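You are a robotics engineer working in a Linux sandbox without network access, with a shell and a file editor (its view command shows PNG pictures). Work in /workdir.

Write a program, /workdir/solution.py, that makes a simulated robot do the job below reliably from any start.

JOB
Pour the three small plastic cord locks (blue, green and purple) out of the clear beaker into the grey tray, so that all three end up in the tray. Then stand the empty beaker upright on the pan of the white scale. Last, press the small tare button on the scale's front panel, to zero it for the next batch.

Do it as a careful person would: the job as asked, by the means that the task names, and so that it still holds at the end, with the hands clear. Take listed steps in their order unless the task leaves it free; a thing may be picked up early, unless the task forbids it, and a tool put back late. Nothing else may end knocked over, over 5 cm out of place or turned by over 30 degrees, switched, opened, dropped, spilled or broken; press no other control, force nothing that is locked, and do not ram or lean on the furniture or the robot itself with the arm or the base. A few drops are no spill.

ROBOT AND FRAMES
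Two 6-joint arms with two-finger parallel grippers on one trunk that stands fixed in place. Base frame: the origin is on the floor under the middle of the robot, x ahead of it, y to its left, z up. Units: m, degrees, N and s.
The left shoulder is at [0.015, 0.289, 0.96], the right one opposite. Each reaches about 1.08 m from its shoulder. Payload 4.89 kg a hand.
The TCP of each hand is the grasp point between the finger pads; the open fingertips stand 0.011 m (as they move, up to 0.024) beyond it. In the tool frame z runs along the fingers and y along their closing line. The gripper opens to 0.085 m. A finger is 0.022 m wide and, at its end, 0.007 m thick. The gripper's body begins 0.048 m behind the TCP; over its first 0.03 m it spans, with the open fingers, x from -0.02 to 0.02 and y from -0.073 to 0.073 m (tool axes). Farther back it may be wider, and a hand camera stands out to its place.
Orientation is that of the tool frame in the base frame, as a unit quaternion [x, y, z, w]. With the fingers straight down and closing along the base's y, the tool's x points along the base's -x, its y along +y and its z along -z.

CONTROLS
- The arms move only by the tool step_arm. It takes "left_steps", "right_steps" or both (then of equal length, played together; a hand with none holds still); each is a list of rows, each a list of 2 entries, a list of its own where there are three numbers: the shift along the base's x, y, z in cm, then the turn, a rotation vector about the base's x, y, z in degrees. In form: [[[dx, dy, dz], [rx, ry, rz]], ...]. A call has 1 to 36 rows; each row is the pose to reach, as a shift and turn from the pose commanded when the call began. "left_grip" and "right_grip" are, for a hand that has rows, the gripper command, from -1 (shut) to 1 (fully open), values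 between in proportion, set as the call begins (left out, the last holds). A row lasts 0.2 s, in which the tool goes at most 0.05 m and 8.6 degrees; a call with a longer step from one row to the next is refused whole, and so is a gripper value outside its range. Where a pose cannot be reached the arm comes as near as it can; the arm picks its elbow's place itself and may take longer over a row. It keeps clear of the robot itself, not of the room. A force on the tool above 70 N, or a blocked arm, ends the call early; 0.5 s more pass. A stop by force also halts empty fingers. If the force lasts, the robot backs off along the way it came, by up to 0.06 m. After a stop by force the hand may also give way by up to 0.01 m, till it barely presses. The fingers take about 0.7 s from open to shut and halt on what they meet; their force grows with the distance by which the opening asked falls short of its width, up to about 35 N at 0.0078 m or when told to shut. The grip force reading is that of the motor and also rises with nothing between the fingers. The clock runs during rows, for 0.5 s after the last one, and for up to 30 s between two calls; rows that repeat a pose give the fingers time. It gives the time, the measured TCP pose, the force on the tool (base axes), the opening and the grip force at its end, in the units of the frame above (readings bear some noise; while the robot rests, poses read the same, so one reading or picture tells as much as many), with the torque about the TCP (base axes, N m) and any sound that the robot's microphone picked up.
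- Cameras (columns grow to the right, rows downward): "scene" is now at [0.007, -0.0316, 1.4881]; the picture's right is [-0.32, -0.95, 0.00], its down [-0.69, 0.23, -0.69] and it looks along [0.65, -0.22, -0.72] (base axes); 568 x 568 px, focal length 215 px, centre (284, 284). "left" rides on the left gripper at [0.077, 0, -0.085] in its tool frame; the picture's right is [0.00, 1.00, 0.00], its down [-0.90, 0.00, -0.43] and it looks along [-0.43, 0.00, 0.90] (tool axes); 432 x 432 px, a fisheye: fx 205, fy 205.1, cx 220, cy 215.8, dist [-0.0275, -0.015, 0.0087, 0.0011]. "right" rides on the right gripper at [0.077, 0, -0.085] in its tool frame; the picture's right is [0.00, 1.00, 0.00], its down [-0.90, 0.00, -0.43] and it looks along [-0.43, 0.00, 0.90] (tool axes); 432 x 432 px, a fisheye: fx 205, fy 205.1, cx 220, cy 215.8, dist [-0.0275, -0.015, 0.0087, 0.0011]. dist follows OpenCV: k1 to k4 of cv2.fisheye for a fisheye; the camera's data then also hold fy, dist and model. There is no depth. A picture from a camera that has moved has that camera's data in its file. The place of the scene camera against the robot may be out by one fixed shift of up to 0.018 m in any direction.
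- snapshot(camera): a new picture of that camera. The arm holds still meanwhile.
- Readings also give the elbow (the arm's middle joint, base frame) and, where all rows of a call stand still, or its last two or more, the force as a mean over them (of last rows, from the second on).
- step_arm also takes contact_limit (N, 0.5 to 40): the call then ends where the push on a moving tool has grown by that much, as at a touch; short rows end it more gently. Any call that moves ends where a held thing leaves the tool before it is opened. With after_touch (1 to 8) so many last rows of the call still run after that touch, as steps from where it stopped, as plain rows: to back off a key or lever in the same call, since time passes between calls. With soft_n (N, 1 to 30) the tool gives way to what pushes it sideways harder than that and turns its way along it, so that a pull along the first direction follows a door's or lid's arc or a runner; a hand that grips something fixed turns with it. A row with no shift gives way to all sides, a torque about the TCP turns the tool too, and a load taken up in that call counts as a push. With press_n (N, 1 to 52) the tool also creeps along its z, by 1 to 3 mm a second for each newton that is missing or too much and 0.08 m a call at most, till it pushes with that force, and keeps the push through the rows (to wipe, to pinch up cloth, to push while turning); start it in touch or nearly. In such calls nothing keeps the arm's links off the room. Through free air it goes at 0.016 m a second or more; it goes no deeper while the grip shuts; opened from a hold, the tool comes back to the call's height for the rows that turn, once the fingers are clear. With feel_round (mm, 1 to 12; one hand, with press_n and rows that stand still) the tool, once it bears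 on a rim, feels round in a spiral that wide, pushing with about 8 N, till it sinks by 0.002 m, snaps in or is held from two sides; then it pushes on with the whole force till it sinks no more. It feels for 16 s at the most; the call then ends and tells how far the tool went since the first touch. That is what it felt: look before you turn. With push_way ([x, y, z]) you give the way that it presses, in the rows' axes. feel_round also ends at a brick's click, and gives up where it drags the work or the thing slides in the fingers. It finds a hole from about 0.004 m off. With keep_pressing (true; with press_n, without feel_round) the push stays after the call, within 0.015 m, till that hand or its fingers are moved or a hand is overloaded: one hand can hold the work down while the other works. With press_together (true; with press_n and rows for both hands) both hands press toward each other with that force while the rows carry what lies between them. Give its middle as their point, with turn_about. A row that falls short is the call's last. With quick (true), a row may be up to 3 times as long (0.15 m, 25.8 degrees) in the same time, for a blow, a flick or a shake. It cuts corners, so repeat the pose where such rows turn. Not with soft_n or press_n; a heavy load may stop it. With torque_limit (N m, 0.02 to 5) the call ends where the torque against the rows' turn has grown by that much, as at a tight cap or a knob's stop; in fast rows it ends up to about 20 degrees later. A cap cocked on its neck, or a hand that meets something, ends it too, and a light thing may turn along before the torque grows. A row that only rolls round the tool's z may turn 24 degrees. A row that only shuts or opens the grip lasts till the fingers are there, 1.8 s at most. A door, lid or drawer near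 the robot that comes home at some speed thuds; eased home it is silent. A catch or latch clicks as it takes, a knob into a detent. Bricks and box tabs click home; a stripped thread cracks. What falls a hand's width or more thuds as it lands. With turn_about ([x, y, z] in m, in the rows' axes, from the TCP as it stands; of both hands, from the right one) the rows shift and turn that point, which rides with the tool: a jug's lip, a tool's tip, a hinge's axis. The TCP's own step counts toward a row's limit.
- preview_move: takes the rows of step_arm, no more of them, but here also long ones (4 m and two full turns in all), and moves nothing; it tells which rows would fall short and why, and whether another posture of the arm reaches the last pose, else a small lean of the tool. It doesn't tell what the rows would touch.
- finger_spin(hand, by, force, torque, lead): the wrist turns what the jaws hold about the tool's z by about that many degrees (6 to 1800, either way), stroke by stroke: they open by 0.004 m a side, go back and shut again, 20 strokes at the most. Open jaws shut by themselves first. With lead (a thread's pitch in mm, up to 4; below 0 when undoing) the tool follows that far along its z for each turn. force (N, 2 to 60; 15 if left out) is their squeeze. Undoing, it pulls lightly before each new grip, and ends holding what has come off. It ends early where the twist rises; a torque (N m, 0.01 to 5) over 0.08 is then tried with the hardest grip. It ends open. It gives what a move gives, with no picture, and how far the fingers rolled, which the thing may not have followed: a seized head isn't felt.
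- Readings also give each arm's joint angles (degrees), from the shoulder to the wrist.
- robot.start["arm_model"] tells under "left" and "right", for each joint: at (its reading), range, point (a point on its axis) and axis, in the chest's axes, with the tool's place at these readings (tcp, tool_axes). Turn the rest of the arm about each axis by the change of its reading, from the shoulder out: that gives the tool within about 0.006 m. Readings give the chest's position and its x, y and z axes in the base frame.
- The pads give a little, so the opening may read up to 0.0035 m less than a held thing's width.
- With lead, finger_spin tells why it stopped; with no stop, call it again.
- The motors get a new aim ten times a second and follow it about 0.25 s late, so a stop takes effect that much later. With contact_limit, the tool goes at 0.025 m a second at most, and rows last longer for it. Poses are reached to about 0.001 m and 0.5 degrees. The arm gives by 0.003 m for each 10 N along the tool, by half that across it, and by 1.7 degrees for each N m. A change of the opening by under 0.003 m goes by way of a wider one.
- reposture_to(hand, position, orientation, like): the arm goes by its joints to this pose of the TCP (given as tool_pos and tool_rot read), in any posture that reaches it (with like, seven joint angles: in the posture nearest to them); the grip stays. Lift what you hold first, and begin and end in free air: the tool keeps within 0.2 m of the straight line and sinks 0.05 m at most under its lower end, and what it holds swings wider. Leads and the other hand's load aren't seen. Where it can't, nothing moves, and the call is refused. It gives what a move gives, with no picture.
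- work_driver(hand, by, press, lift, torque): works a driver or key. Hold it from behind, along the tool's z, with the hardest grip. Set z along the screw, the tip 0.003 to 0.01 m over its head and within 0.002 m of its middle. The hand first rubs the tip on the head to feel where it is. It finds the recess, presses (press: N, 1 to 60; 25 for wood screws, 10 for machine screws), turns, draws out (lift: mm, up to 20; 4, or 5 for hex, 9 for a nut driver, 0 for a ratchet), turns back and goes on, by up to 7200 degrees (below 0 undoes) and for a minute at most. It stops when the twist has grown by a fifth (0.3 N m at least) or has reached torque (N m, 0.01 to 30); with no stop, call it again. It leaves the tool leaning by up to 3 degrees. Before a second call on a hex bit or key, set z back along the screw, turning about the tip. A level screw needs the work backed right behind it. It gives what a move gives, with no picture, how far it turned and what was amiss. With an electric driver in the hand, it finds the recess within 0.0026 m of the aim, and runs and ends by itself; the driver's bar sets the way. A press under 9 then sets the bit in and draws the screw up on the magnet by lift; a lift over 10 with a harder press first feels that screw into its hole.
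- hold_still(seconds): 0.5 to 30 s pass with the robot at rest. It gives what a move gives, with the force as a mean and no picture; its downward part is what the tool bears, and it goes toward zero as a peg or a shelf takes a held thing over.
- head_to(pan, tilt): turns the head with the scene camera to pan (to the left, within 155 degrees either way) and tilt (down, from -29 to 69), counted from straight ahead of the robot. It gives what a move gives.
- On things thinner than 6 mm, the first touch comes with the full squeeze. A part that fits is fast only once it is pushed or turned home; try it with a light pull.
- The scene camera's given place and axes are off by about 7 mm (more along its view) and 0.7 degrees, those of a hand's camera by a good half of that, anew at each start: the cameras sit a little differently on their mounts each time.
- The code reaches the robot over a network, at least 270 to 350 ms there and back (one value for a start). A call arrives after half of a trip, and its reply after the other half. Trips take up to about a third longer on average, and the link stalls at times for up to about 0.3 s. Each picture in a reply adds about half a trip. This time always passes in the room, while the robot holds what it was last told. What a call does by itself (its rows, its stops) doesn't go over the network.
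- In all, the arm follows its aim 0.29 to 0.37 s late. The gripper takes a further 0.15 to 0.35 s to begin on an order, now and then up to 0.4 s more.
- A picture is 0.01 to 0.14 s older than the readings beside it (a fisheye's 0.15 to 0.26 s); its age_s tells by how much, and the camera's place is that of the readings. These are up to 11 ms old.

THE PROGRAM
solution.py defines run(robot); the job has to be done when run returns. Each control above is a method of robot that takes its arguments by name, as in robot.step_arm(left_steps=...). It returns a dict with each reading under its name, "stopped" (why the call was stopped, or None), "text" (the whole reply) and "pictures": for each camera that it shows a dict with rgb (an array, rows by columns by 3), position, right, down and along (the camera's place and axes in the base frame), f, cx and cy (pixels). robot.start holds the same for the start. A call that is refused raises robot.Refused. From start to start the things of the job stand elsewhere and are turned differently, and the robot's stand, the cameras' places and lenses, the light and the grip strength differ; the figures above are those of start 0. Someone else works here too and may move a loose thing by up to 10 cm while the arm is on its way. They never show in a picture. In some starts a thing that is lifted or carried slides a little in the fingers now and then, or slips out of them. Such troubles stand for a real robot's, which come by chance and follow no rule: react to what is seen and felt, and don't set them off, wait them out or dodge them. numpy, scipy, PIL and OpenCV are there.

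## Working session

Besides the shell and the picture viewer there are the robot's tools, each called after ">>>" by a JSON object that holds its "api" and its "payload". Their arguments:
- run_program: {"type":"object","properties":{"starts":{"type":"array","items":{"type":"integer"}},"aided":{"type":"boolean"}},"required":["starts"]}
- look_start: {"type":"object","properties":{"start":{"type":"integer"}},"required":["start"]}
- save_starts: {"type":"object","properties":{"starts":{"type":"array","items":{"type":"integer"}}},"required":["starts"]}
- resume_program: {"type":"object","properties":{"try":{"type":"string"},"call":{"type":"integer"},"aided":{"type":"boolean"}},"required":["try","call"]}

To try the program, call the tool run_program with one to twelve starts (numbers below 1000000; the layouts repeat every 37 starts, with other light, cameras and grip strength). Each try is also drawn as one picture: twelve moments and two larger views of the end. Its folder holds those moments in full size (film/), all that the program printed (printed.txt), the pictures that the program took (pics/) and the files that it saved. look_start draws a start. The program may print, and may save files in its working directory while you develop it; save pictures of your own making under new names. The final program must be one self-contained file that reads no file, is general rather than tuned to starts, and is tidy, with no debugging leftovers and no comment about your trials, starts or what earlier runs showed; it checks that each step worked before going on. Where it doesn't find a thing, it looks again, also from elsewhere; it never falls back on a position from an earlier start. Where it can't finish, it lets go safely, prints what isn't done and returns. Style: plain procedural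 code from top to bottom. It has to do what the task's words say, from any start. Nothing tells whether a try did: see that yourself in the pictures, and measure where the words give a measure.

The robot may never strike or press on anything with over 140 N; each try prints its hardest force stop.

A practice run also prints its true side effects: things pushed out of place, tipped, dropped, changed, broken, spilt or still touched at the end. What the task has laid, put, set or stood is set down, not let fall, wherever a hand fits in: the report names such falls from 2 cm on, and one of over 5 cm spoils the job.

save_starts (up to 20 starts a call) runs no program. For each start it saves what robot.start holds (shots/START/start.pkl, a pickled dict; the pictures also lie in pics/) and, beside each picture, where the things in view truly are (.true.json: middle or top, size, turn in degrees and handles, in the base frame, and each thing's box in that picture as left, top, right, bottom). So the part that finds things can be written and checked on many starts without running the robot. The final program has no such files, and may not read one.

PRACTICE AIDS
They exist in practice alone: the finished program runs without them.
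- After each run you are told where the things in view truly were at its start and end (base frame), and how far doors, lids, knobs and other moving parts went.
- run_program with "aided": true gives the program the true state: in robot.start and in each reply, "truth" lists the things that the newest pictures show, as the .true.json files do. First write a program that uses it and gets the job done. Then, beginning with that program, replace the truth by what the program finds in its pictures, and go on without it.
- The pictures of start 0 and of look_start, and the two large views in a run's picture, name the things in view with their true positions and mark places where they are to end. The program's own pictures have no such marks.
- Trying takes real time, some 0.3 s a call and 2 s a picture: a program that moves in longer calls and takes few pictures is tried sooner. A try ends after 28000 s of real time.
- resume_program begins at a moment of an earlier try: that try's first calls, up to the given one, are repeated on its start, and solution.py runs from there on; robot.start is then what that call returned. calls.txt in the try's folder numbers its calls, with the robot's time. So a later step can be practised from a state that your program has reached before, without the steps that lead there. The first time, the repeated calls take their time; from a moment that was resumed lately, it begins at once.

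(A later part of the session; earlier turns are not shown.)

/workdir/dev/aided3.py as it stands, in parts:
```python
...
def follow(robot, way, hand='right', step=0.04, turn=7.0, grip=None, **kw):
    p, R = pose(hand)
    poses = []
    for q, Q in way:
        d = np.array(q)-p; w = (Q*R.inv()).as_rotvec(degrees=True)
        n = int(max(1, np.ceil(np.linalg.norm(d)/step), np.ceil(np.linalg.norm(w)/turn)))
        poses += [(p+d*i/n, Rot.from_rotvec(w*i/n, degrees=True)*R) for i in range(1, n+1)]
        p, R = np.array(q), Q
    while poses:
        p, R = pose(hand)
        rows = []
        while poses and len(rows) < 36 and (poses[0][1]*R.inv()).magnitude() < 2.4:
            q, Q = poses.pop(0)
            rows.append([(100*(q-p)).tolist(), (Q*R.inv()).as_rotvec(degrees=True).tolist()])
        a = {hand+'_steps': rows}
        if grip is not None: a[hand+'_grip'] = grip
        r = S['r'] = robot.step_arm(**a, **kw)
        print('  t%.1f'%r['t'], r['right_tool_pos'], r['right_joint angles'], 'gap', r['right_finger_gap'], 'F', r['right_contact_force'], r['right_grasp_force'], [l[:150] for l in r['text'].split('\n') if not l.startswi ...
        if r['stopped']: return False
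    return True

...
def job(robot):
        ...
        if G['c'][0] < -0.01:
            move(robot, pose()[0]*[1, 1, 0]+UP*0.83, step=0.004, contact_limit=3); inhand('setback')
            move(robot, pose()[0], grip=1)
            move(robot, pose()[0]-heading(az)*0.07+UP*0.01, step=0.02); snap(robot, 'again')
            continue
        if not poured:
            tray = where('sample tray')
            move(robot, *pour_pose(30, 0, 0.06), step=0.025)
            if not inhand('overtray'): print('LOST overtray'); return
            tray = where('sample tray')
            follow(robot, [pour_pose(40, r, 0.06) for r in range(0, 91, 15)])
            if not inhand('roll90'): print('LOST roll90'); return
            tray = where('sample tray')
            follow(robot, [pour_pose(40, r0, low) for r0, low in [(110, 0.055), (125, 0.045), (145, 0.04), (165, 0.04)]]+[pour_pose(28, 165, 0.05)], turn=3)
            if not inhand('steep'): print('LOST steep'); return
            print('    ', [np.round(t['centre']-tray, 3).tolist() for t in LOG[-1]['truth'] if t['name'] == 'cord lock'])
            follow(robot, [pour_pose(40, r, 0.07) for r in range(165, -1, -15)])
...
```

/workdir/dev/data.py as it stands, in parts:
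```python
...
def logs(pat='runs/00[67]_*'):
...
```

View /workdir/pics/g.png

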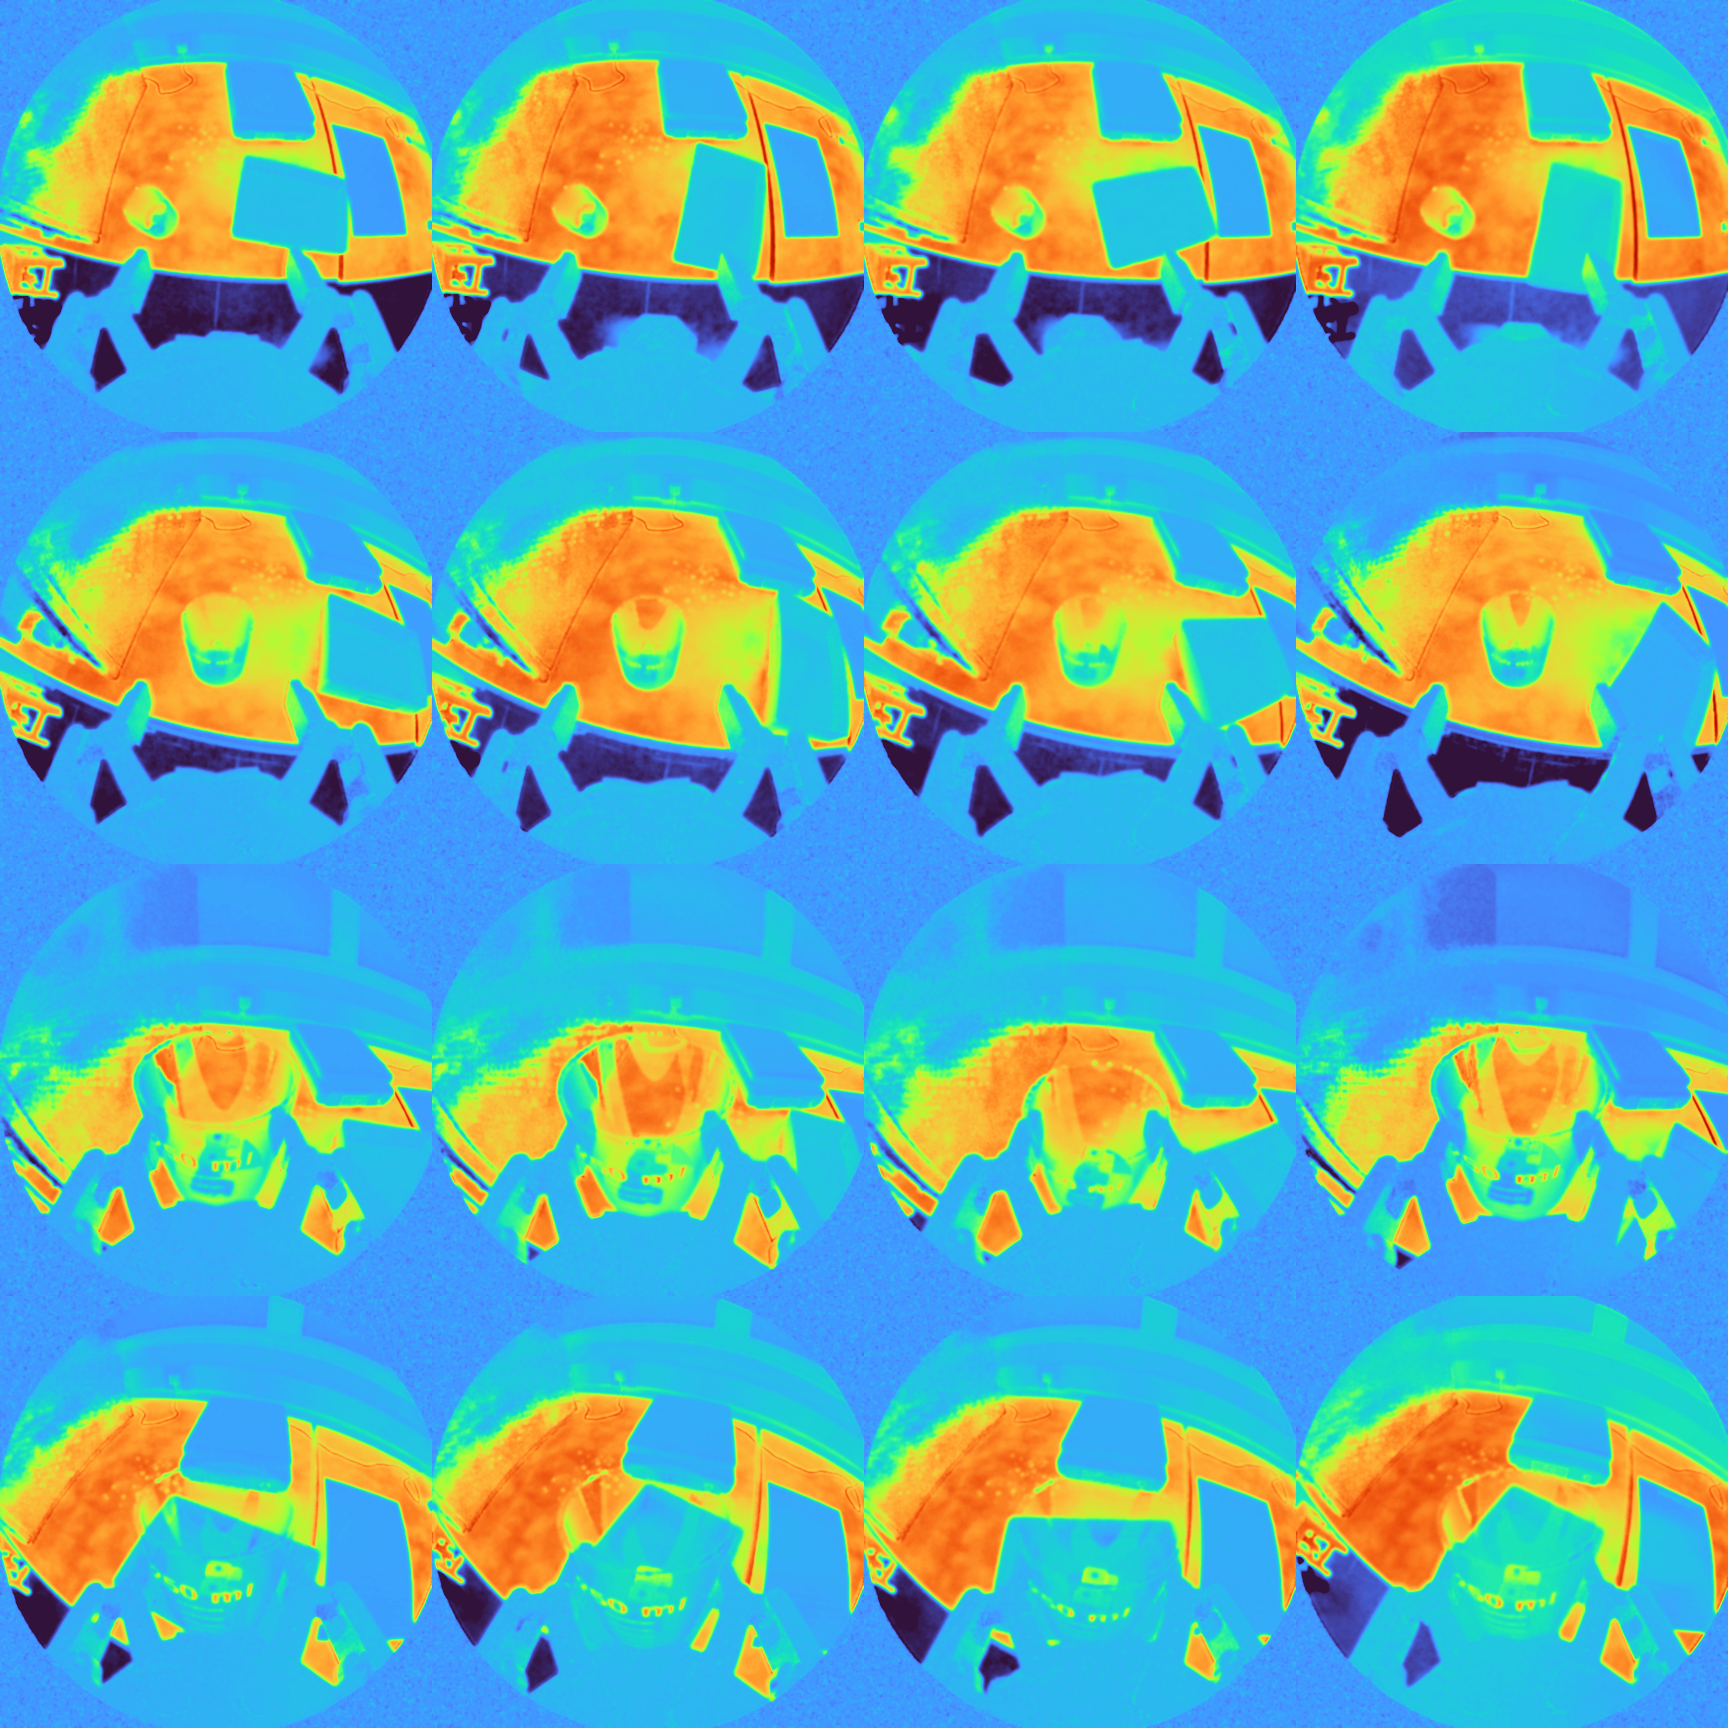

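```bash
cd /workdir; cat > dev/vis0.py <<'E'
import numpy as np, cv2
UP=np.array([0,0,1.])
def heading(d):
    d=np.radians(d); return np.stack([np.cos(d),np.sin(d),0*d],-1)
def project(pic,P):
    q=(P-pic['position'])@np.array([pic['right'],pic['down'],pic['along']]).T
    r=np.hypot(q[...,0],q[...,1])+1e-9
    th=np.arctan2(r,q[...,2]); k=pic['dist']; t2=th*th
    s=th*(1+t2*(k[0]+t2*(k[1]+t2*(k[2]+t2*k[3]))))/r
    return np.stack([pic['cx']+pic['f']*s*q[...,0],pic['cy']+pic['fy']*s*q[...,1]],-1)
def rect(pic,o,u,v,nu,nv,res):
    a,b=np.meshgrid((np.arange(nu)-nu/2)*res,(np.arange(nv)-nv/2)*res)
    uv=project(pic,o+a[...,None]*u+b[...,None]*v).astype(np.float32)
    return cv2.remap(pic['rgb'],uv[...,0],uv[...,1],cv2.INTER_CUBIC)
E
python3 - <<'E'
import sys; sys.path.insert(0,'dev')
from vis0 import *; from data import logs
D=logs()
ims=[]
for l in [l for l in D if l['tag']=='panel'][:16]:
    pan=np.array(l['T']['parts scale pan']['top']); n=heading(8.); le=heading(98.)
    o=pan-n*0.133; o[2]=0.823
    im=rect(l['pic'],o,-le,-UP,480,140,0.0004).copy()
    for x in range(40,480,50): cv2.line(im,(x,0),(x,6),(255,0,0))
    cv2.drawMarker(im,(240+130,70),(255,0,0),0,6); cv2.drawMarker(im,(240,70),(255,0,0),0,6)
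    ims.append(im)
A=np.vstack([np.hstack(ims[i:i+4]) for i in range(0,16,4)])
ims=[]
for l in [l for l in D if l['tag']=='far'][:4]:
    pan=np.array(l['T']['parts scale pan']['top'])
    im=rect(l['pic'],pan,-le,-n,480,480,0.0008).copy()
    cv2.rectangle(im,(240-100,240-125),(240+100,240+125),(255,0,0))
    ims.append(im)
cv2.imwrite('pics/g.png',np.vstack([A,np.hstack(ims)])[...,::-1])
E
```

```text
(no output)
```

View /workdir/pics/g.png

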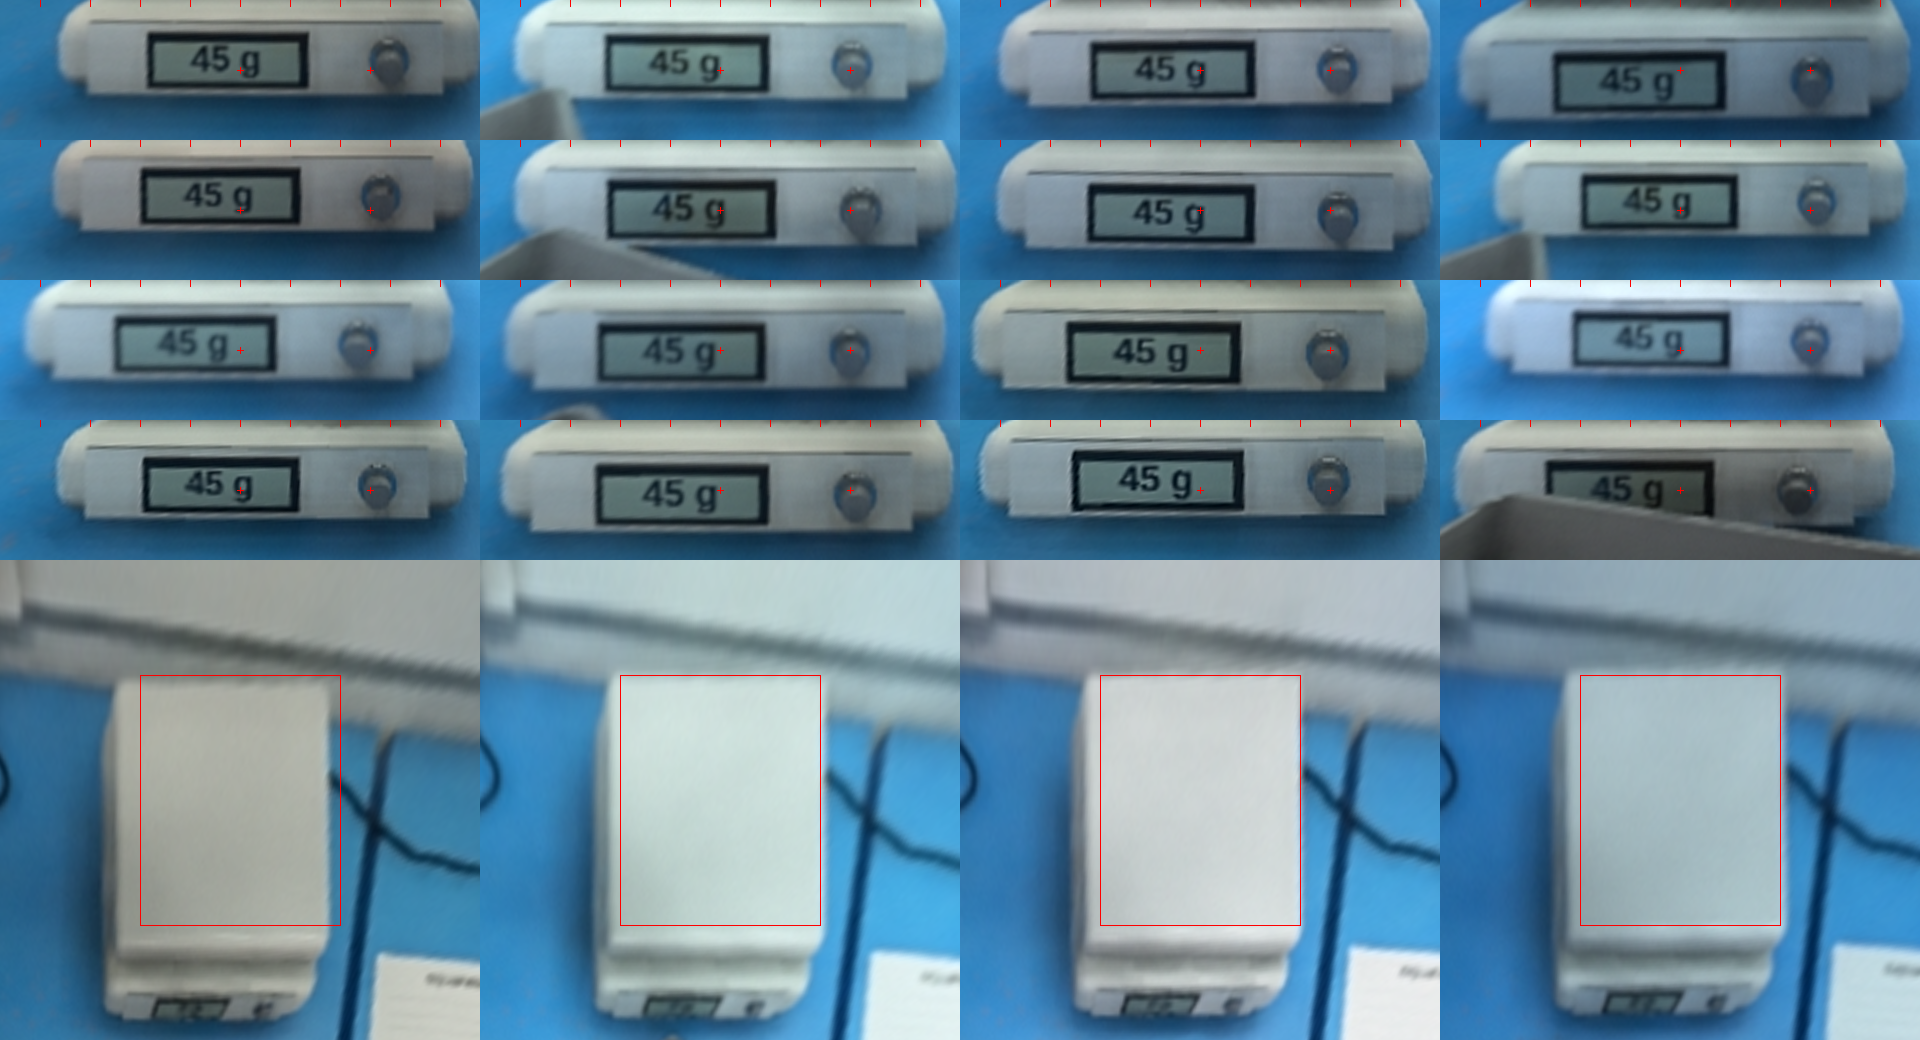

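```bash
cd /workdir; cat > dev/vis1.py <<'E'
import itertools, numpy as np, cv2
from scipy.spatial.transform import Rotation as Rot
from vis0 import project, heading, UP, rect
BENCH=0.8
def make_view(l, shift=np.zeros(3), turn=np.zeros(3)):
    pic=dict(l['pic']); s=l['state']
    R=Rot.from_quat(s['right_tool_rot']); p=np.array(s['right_tool_pos'])
    pic['position']=pic['position']+R.apply(shift)
    W=Rot.from_rotvec(R.apply(turn),degrees=True)
    for k in('right','down','along'): pic[k]=W.apply(pic[k])
    if 'cache' not in l:
        f=cv2.GaussianBlur(pic['rgb'].astype(np.float32),(0,0),0.8)
        l['cache']=dict(blue=(f[...,2]-f[...,0])/(f[...,2]+f[...,0]+20), light=np.log(f.mean(2)+8), f=f)
    pic.update(l['cache']); pic.update(p=p,R=R,gap=s['right_finger_gap'])
    return pic
def sample(img,uv):
    sh=uv.shape[:-1]; n=int(np.prod(sh)); m=np.zeros((-(-n//1024)*1024,2),np.float32); m[:n]=uv.reshape(-1,2)
    o=cv2.remap(img,m.reshape(-1,1024,2),None,cv2.INTER_LINEAR,borderMode=cv2.BORDER_REPLICATE)
    return o.reshape(len(m),*img.shape[2:])[:n].reshape(*sh,*img.shape[2:])
def section(a,b,r,n):
    ang=np.arange(720)*0.5+0.25
    N=heading(ang); P=np.sign(N)*[a/2-r,b/2-r,0]+N*r
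    P=np.vstack([P,P[:1]]); ang=np.append(ang,360.25)
    s=np.append(0,np.cumsum(np.linalg.norm(np.diff(P,axis=0),axis=1)))
    t=np.linspace(0,s[-1],n,endpoint=False)
    return np.stack([np.interp(t,s,P[:,k]) for k in range(3)],1), heading(np.interp(t,s,ang)), P[:-1:10]
def outline(eye,sec,z0,z1,m=4):
    P,N,dense=sec; H=len(eye)
    side=((eye[:,None]-P)*N).sum(-1)>0
    w0=side^(eye[:,2:]<z0); w1=side^(eye[:,2:]>z1)
    d=dense[None,:,:2]-eye[:,None,:2]
    az=np.arctan2(eye[:,1:2]*d[...,0]-eye[:,:1]*d[...,1],-(d*eye[:,None,:2]).sum(-1))
    ends=dense[np.stack([az.argmin(1),az.argmax(1)],1)]
    zs=z0+(z1-z0)*(np.arange(m)+0.5)/m
    V=(ends[:,:,None]+zs[:,None]*UP).reshape(H,-1,3)
    out=np.cross(ends-eye[:,None],UP)*np.array([1,-1])[:,None]
    b=lambda A: np.broadcast_to(A,(H,)+A.shape)
    T=np.cross(UP,N)
    return (np.concatenate([b(P+UP*z0),b(P+UP*z1),V],1), b(np.vstack([T,T,np.tile(UP,(2*m,1))])),
            np.concatenate([b(N*0.05-UP),b(N*0.05+UP),np.repeat(out,m,1)],1),
            np.concatenate([w0,w1,np.repeat(side.any(1)[:,None],2*m,1)],1))
def across(view,origin,axes,P,T,N,px):
    """pixels just inside and outside of edges given in the frames (origin, axes)"""
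    eye=np.einsum('hij,hi->hj',axes,view['position']-origin)
    ray=P-eye[:,None]
    m=np.cross(T,ray); m*=np.sign((m*N).sum(-1,keepdims=True))*np.linalg.norm(ray,axis=-1,keepdims=True)/(np.linalg.norm(m,axis=-1,keepdims=True)+1e-12)*px/view['f']
    world=lambda Q: origin[:,None]+Q@axes.transpose(0,2,1)
    return project(view,world(P-m)),project(view,world(P+m)),seen(view,world(P))
def seen(view,P):
    c=view['R'].inv().apply(view['position']-view['p'])
    d=(P-view['position'])@view['R'].as_matrix()
    ok=(P-view['position'])@view['along']>np.linalg.norm(d,axis=-1)*np.cos(1.04)
    for x in(0.012,-0.012):
        t=(x-c[0])/np.minimum(d[...,0],-1e-6)
        y,z=np.abs(c[1]+t*d[...,1]),c[2]+t*d[...,2]
        g=view['gap']/2; tip=0.013+0.014*np.sqrt(max(0,1-view['gap']/0.086))
        ok&=~((t<1)&((z<-0.044)|((z<tip)&(y>g-0.002-np.maximum(0,-0.02-z)*0.7)&(y<np.maximum(g+0.012,g+0.012-z*1.5)))))
    return ok
def yawed(X,z=BENCH):
    u=heading(X[:,2]); return np.column_stack([X[:,0],X[:,1],np.full(len(X),z)]), np.stack([u,np.cross(UP,u),np.broadcast_to(UP,u.shape)],-1)
def outline_score(view,origin,axes,sec,z0,z1,px,tau,m=4):
    eye=np.einsum('hij,hi->hj',axes,view['position']-origin)
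    P,T,N,w=outline(eye,sec,z0,z1,m)
    a,b,ok=across(view,origin,axes,P,T,N,px)
    s=np.tanh((sample(view['blue'],b)-sample(view['blue'],a))/tau)
    return (s*w*ok).sum(1)/(w*(0.4+0.6*ok)).sum(1)
def climb(score,x,step,pxs=(4,3,2,1.5,1.2)):
    x=np.array(x,float); step=np.array(step,float)
    G=np.array(list(itertools.product(*[(0,-1,1,-2,2) if s else (0,) for s in step])))
    for px in pxs:
        for _ in range(2):
            X=x+G*step; v=score(X,px); x=X[v.argmax()]
        step=step/2
    return x,v.max()
TRAY=section(0.22,0.15,0.004,48); CUP=section(0.07,0.07,0.035,32)
def tray_score(view,X,px): return outline_score(view,*yawed(X),TRAY,0,0.045,px,0.3,3)
def cup_score(view,X,px): return outline_score(view,*yawed(X),CUP,0.001,0.09,px,0.1,10)
E
cat > dev/t1.py <<'E'
import sys,time; sys.path.insert(0,'/workdir/dev')
from vis1 import *; from data import logs
D=logs()
runs=sorted(set(l['run'] for l in D))
for r in runs:
    o=r
    for l in D:
        if l['run']!=r: continue
        if l['tag'] in('far','beaker0.09','beaker0.07'):
            v=make_view(l); c=l['T']['beaker']['centre']
            x,s=climb(lambda X,px:cup_score(v,X,px),c[:2]+[0],[0.004,0.004,0])
            o+=f" B{np.round((x[:2]-c[:2])*1000).astype(int)} {s:.2f}"
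        if l['tag'] in('far','away'):
            v=make_view(l); t=l['T']['sample tray']; c=t['centre']
            x,s=climb(lambda X,px:tray_score(v,X,px),c[:2]+[t['yaw']],[0.004,0.004,2])
            o+=f" T{np.round((x[:2]-c[:2])*1000).astype(int)} {x[2]-t['yaw']:.0f} {s:.2f}"
    print(o)
E
time python3 dev/t1.py
```

```text
Traceback (most recent call last):
  File "/workdir/dev/t1.py", line 11, in <module>
    x,s=climb(lambda X,px:cup_score(v,X,px),c[:2]+[0],[0.004,0.004,0])
        ~~~~~^^^^^^^^^^^^^^^^^^^^^^^^^^^^^^^^^^^^^^^^^^^^^^^^^^^^^^^^^
  File "/workdir/dev/vis1.py", line 72, in climb
    X=x+G*step; v=score(X,px); x=X[v.argmax()]
                  ~~~~~^^^^^^
  File "/workdir/dev/t1.py", line 11, in <lambda>
    x,s=climb(lambda X,px:cup_score(v,X,px),c[:2]+[0],[0.004,0.004,0])
                          ~~~~~~~~~^^^^^^^^
  File "/workdir/dev/vis1.py", line 77, in cup_score
    def cup_score(view,X,px): return outline_score(view,*yawed(X),CUP,0.001,0.09,px,0.1,10)
                                     ~~~~~~~~~~~~~^^^^^^^^^^^^^^^^^^^^^^^^^^^^^^^^^^^^^^^^^
  File "/workdir/dev/vis1.py", line 64, in outline_score
    a,b,ok=across(view,origin,axes,P,T,N,px)
           ~~~~~~^^^^^^^^^^^^^^^^^^^^^^^^^^^
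  File "/workdir/dev/vis1.py", line 46, in across
    m=np.cross(T,ray); m*=np.sign((m*N).sum(-1,keepdims=True))*np.linalg.norm(ray,axis=-1,keepdims=True)/(np.linalg.norm(m,axis=-1,keepdims=True)+1e-12)*px/view['f']
                          ~~~~~~~~~~~~~~~~~~~~~~~~~~~~~~~~~~~~~~~~~~~~~~~~~~~~~~~~~~~~~~~~~~~~~~~~~~~~~~~~~~~~~~~~~~~~~~~~~~~~~~~~~~~~~~~~~~~~~~~~~~~~~~~~~^~~~~~~~~~
ValueError: operands could not be broadcast together with shapes (25,84,1) (432,432,3) 

real	0m0.472s
user	0m0.492s
sys	0m0.131s
```

```bash
cd /workdir; python3 - <<'E'
s=open('dev/vis1.py').read()
s=s.replace("light=np.log(f.mean(2)+8), f=f)","light=np.log(f.mean(2)+8), smooth=f)")
a=s.index("    out=np.cross(ends"); b=s.index("def across")
s=s[:a]+"""    b=lambda A: np.broadcast_to(A,(H,)+A.shape)
    T=np.cross(UP,N)
    Q=np.concatenate([b(P+UP*z0),b(P+UP*z1),V],1)
    return (Q, b(np.vstack([T,T,np.tile(UP,(2*m,1))])), Q-UP*(z0+z1)/2,
            np.concatenate([w0,w1,np.repeat(side.any(1)[:,None],2*m,1)],1))
"""+s[b:]
open('dev/vis1.py','w').write(s)
E
time python3 dev/t1.py
```

```text
006_start0 B[-3  8] 0.77 T[-7  8] -1 0.32 B[-3  8] 0.74 B[-2  8] 0.57 T[-4  9] 0 0.51
006_start1 B[0 1] 0.80 T[-1  1] 0 0.43 B[0 1] 0.75 B[0 1] 0.61 T[-1  1] 0 0.49
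006_start14 B[0 0] 0.79 T[2 3] 0 0.41 B[1 2] 0.74 B[2 2] 0.64 T[2 0] -0 0.47
006_start23 B[0 1] 0.78 T[ 2 -2] 1 0.52 B[2 1] 0.71 B[1 1] 0.48 T[0 1] 0 0.51
006_start3 B[-3  3] 0.76 T[-2  1] 0 0.44 B[-4  3] 0.67 B[-1  3] 0.49 T[-1  4] 1 0.52
006_start6 B[0 5] 0.80 T[0 2] 0 0.53 B[0 3] 0.77 B[-1  3] 0.63 T[2 7] -1 0.40
007_start10 B[4 2] 0.77 T[3 2] -1 0.47 B[4 3] 0.74 B[4 4] 0.60 T[3 2] 0 0.49
007_start11 B[ 0 -2] 0.72 T[0 2] 0 0.36 B[1 2] 0.60 B[6 3] 0.48 T[ 2 -1] 0 0.34
007_start12 B[ 0 -6] 0.75 T[ 0 -7] -0 0.43 B[ 1 -5] 0.66 B[ 3 -5] 0.48 B[ 1 -6] 0.66 B[ 2 -6] 0.50 T[ 2 -5] 0 0.27
007_start13 B[3 0] 0.76 T[ 4 -1] -0 0.45 B[3 0] 0.69 B[3 1] 0.54 T[6 1] 0 0.34
007_start15 B[0 1] 0.83 T[-1 -2] -1 0.40 B[ 1 -1] 0.74 B[-2 -2] 0.58 T[-2 -1] -0 0.39
007_start2 B[1 1] 0.74 T[-6  3] 0 0.28 B[0 1] 0.63 B[3 1] 0.45 T[2 5] -1 0.37
007_start3
007_start4 B[ 3 -1] 0.76 T[2 4] -1 0.34 B[3 4] 0.62 B[7 4] 0.54 T[6 4] 0 0.40
007_start5 B[2 4] 0.79 T[ 3 -5] -0 0.32 B[2 3] 0.73 B[0 2] 0.52 T[3 2] -0 0.40
007_start7 B[-6 -1] 0.82 T[-2 -5] 0 0.34 B[-4 -2] 0.78 B[-6 -2] 0.65 T[-5 -4] 0 0.48
007_start8 B[ 1 -4] 0.79 T[ 3 -6] 0 0.49 B[ 2 -3] 0.75 B[ 2 -4] 0.61 T[ 4 -4] -0 0.43
007_start9 B[-3  7] 0.77 T[-2  7] 0 0.34 B[-4  6] 0.72 B[-3  6] 0.59 T[-5  6] -0 0.46
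real	0m3.362s
user	0m3.017s
sys	0m0.533s
```

```bash
cd /workdir; cat >> dev/vis1.py <<'E'
def panel_edges(w=0.065,h=0.023,x=-0.133,yc=0.012,inner=0.003):
    """edges of the display frame, normals pointing to the lighter side"""
    P=[];T=[];N=[]
    for a,b,s in((w/2,h/2,1),(w/2-inner,h/2-inner,-1)):
        for k in(-1,1):
            for t in np.linspace(-0.85,0.85,6): P.append([x,yc+t*a,0.023+k*b]);T.append([0,1,0]);N.append([0,0,k*s])
            for t in np.linspace(-0.6,0.6,3): P.append([x,yc+k*a,0.023+t*b]);T.append([0,0,1]);N.append([0,k*s,0])
    return np.array(P),np.array(T,float),np.array(N,float)
def edge_score(view,origin,axes,E,px,tau,ch='light'):
    P,T,N=[np.broadcast_to(A,(len(origin),)+A.shape) for A in E]
    a,b,ok=across(view,origin,axes,P,T,N,px)
    s=np.tanh((sample(view[ch],b)-sample(view[ch],a))/tau)
    return (s*ok).sum(1)/(0.4+0.6*ok).sum(1)
E
cat > dev/t2.py <<'E'
import sys,time,pickle; sys.path.insert(0,'/workdir/dev')
from vis1 import *; from data import logs
from scipy.optimize import minimize
D=logs()
runs=sorted(set(l['run'] for l in D if l['tag']=='panel'))
def total(L,q,E,px):
    s=0
    for l in L:
        v=make_view(l,q[:3]*1e-3,q[3:]*0.2)
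        t=l['T']['sample tray']; b=l['T']['beaker']; p=l['T']['parts scale pan']
        if l['tag'] in('far','beaker0.09','beaker0.07'): s+=cup_score(v,np.array([b['centre'][:2]+[0]]),px)[0]
        if l['tag'] in('far','away','beaker0.09','normal'): s+=tray_score(v,np.array([t['centre'][:2]+[t['yaw']]]),px)[0]
        if l['tag'] in('panel','above','after','beaker0.07','overtray'): s+=2*edge_score(v,*yawed(np.array([p['top'][:2]+[8]])),E,px,0.8)[0]
    return s
Ls={r:[l for l in D if l['run']==r and l['tag'] in('far','beaker0.09','beaker0.07','away','normal','panel','above','after','overtray')] for r in runs}
C={r:np.zeros(6) for r in runs}; g=np.array([0.065,0.023,-0.133,0.012,0.003])
for it,pxs in enumerate([(6,3,1.5),(1.2,)]):
    E=panel_edges(*g)
    for r in runs:
        for px in pxs:
            n=3 if it==0 else 6
            def fn(x):
                q=C[r].copy(); q[:n]=x; return -total(Ls[r],q,E,px)+0.003*(q[3:]**2).sum()
            x0=C[r][:n]; res=minimize(fn,x0,method='Nelder-Mead',options=dict(initial_simplex=np.vstack([x0,x0+np.eye(n)*px]),xatol=0.1,fatol=0.002,maxfev=300)); C[r][:n]=res.x
        if it: print(r,np.round(C[r][:3],1),np.round(C[r][3:]*0.2,2),round(-res.fun,2))
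    res=minimize(lambda x:-sum(total([l for l in Ls[r] if l['tag'] in('panel','above','after','beaker0.07')],C[r],panel_edges(*x*1e-3),1.2) for r in runs),g*1e3,method='Nelder-Mead',options=dict(initial_simplex=np.vstack([g*1e3,g*1e3+np.eye(5)]),xatol=0.1,fatol=0.01,maxfev=100)); g=res.x*1e-3; print(res.x)
print(np.mean(list(C.values()),0),np.std(list(C.values()),0))
pickle.dump(C,open('/workdir/dev/calib.pkl','wb'))
E
time python3 dev/t2.py
python3 - <<'E'
import sys,pickle; sys.path.insert(0,'/workdir/dev')
from vis1 import *; from data import logs
D=logs(); C=pickle.load(open('/workdir/dev/calib.pkl','rb'))
acc=[]
for l in D:
    if l['tag'] in('beaker0.07','far','off','beaker0.09') and l['run'] in C:
        q=C[l['run']]; v=make_view(l,q[:3]*1e-3,q[3:]*0.2); M=v['R'].as_matrix()
        acc.append(rect(v,v['p']+M@[0.011,0,-0.03],M[:,1],-M[:,2],1500,1000,0.0001).astype(float))
im=np.clip((np.mean(acc,0)/255)**0.6*300,0,255).astype(np.uint8)
for y in range(-70,71,10): cv2.line(im,(750+y*10,0),(750+y*10,12),(255,0,0)); cv2.putText(im,str(y),(740+y*10,26),0,0.4,(255,0,0))
for z in range(-70,20,10): cv2.line(im,(0,200-z*10),(12,200-z*10),(255,0,0)); cv2.putText(im,str(z),(14,204-z*10),0,0.4,(255,0,0))
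cv2.imwrite('/workdir/pics/g.png',im[...,::-1])
E
```

```text
[  66.66146937   22.91448286 -132.76820342   12.76620136    3.39690804]
006_start0 [ 3.1  2.  -0.7] [-1.33 -0.06 -0.33] 8.95
006_start1 [ 1.9 -4.   1.2] [-0.9  -0.21 -0.49] 8.18
006_start14 [ 0.3 -1.2 -2.2] [-0.8   0.01  0.36] 8.42
006_start23 [ 2.8 -1.3  6.4] [-0.01 -0.9   0.33] 3.99
006_start3 [ 5.9 -0.2 -0.4] [-0.93 -0.5  -0.14] 9.27
006_start6 [ 0.2 -1.2  2.9] [-0.94 -0.41 -0.4 ] 8.4
007_start10 [-1.4 -0.9 -1.4] [-0.48 -0.14 -0.48] 9.04
007_start11 [ 4.3 -1.5 -7.5] [-0.64 -0.17 -0.03] 8.33
007_start12 [ 2.3 -9.9 -1.4] [-0.96 -0.17 -0.35] 9.13
007_start13 [ 0.3 -4.5  1.3] [-0.81 -0.6  -0.04] 7.32
007_start15 [ 6.2 -7.4 11.1] [-1.33 -1.58 -0.37] 4.87
007_start2 [ 5.3 -5.2 -3.2] [-1.05 -0.56 -0.55] 6.96
007_start4 [ 3.9 -1.7 -8.8] [-0.84 -0.37 -0.19] 9.66
007_start5 [-2.8 -2.3  5.1] [-0.87 -0.18 -0.14] 7.94
007_start7 [ 1.6 -5.4  7. ] [-0.94  0.06 -0.02] 9.59
007_start8 [  0.3 -10.    2. ] [-1.2  -0.36 -0.2 ] 6.8
007_start9 [ 3.1 -0.5  3.4] [-1.33 -0.17 -0.62] 8.03
[  67.27460517   22.90448167 -132.72030553   13.26503101    3.42890728]
[ 2.19491327 -3.24769982  0.88377987 -4.52206822 -1.84765074 -1.07752538] [2.45766007 3.31982378 4.88933329 1.59341598 1.91898248 1.35850407]
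real	0m36.832s
user	0m36.162s
sys	0m0.832s
bash:  1957 Killed                     python3 - <<'E'
import sys,pickle; sys.path.insert(0,'/workdir/dev')
from vis1 import *; from data import logs
D=logs(); C=pickle.load(open('/workdir/dev/calib.pkl','rb'))
acc=[]
for l in D:
    if l['tag'] in('beaker0.07','far','off','beaker0.09') and l['run'] in C:
        q=C[l['run']]; v=make_view(l,q[:3]*1e-3,q[3:]*0.2); M=v['R'].as_matrix()
        acc.append(rect(v,v['p']+M@[0.011,0,-0.03],M[:,1],-M[:,2],1500,1000,0.0001).astype(float))
im=np.clip((np.mean(acc,0)/255)**0.6*300,0,255).astype(np.uint8)
for y in range(-70,71,10): cv2.line(im,(750+y*10,0),(750+y*10,12),(255,0,0)); cv2.putText(im,str(y),(740+y*10,26),0,0.4,(255,0,0))
for z in range(-70,20,10): cv2.line(im,(0,200-z*10),(12,200-z*10),(255,0,0)); cv2.putText(im,str(z),(14,204-z*10),0,0.4,(255,0,0))
cv2.imwrite('/workdir/pics/g.png',im[...,::-1])
E
```

View /workdir/pics/g.png

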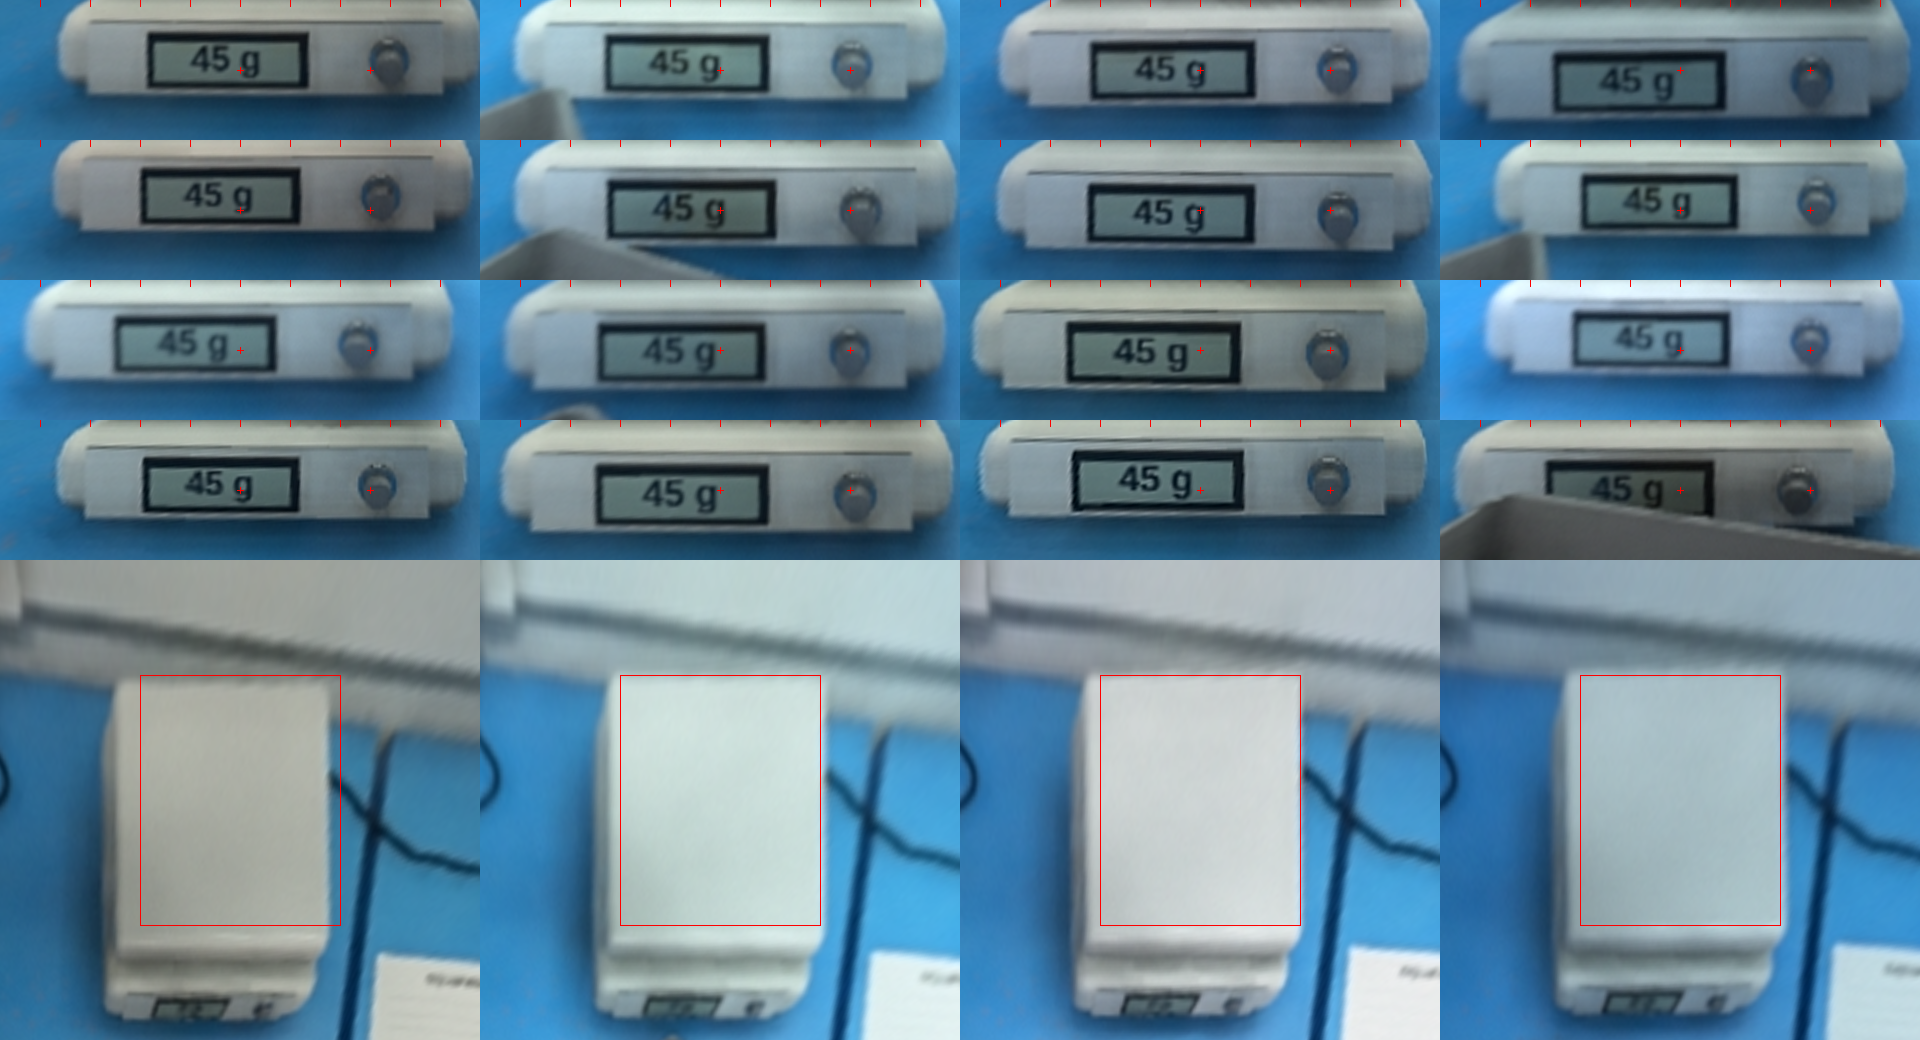

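```bash
cd /workdir; free -m; python3 - <<'E'
import sys,pickle; sys.path.insert(0,'/workdir/dev')
from vis1 import *; from data import logs
D=logs('runs/006_start1')
l=[l for l in D if l['tag']=='beaker0.07'][0]
v=make_view(l); M=v['R'].as_matrix()
im=rect(v,v['p']+M@[0.011,0,-0.03],M[:,1],-M[:,2],1500,1000,0.0001).astype(float)
im=np.clip((im/255)**0.6*300,0,255).astype(np.uint8)
for y in range(-70,71,10): cv2.line(im,(750+y*10,0),(750+y*10,12),(255,0,0)); cv2.putText(im,str(y),(740+y*10,26),0,0.4,(255,0,0))
for z in range(-70,20,10): cv2.line(im,(0,200-z*10),(12,200-z*10),(255,0,0)); cv2.putText(im,str(z),(14,204-z*10),0,0.4,(255,0,0))
cv2.imwrite('/workdir/pics/g.png',im[...,::-1])
print(v['R'].inv().apply(v['position']-v['p']),v['gap'])
E
```

```text
               total        used        free      shared  buff/cache   available
Mem:            3987         251        3827          13          64        3736
Swap:              0           0           0
[ 7.64963960e-02 -3.67559521e-05 -8.44899997e-02] 0.0852
```

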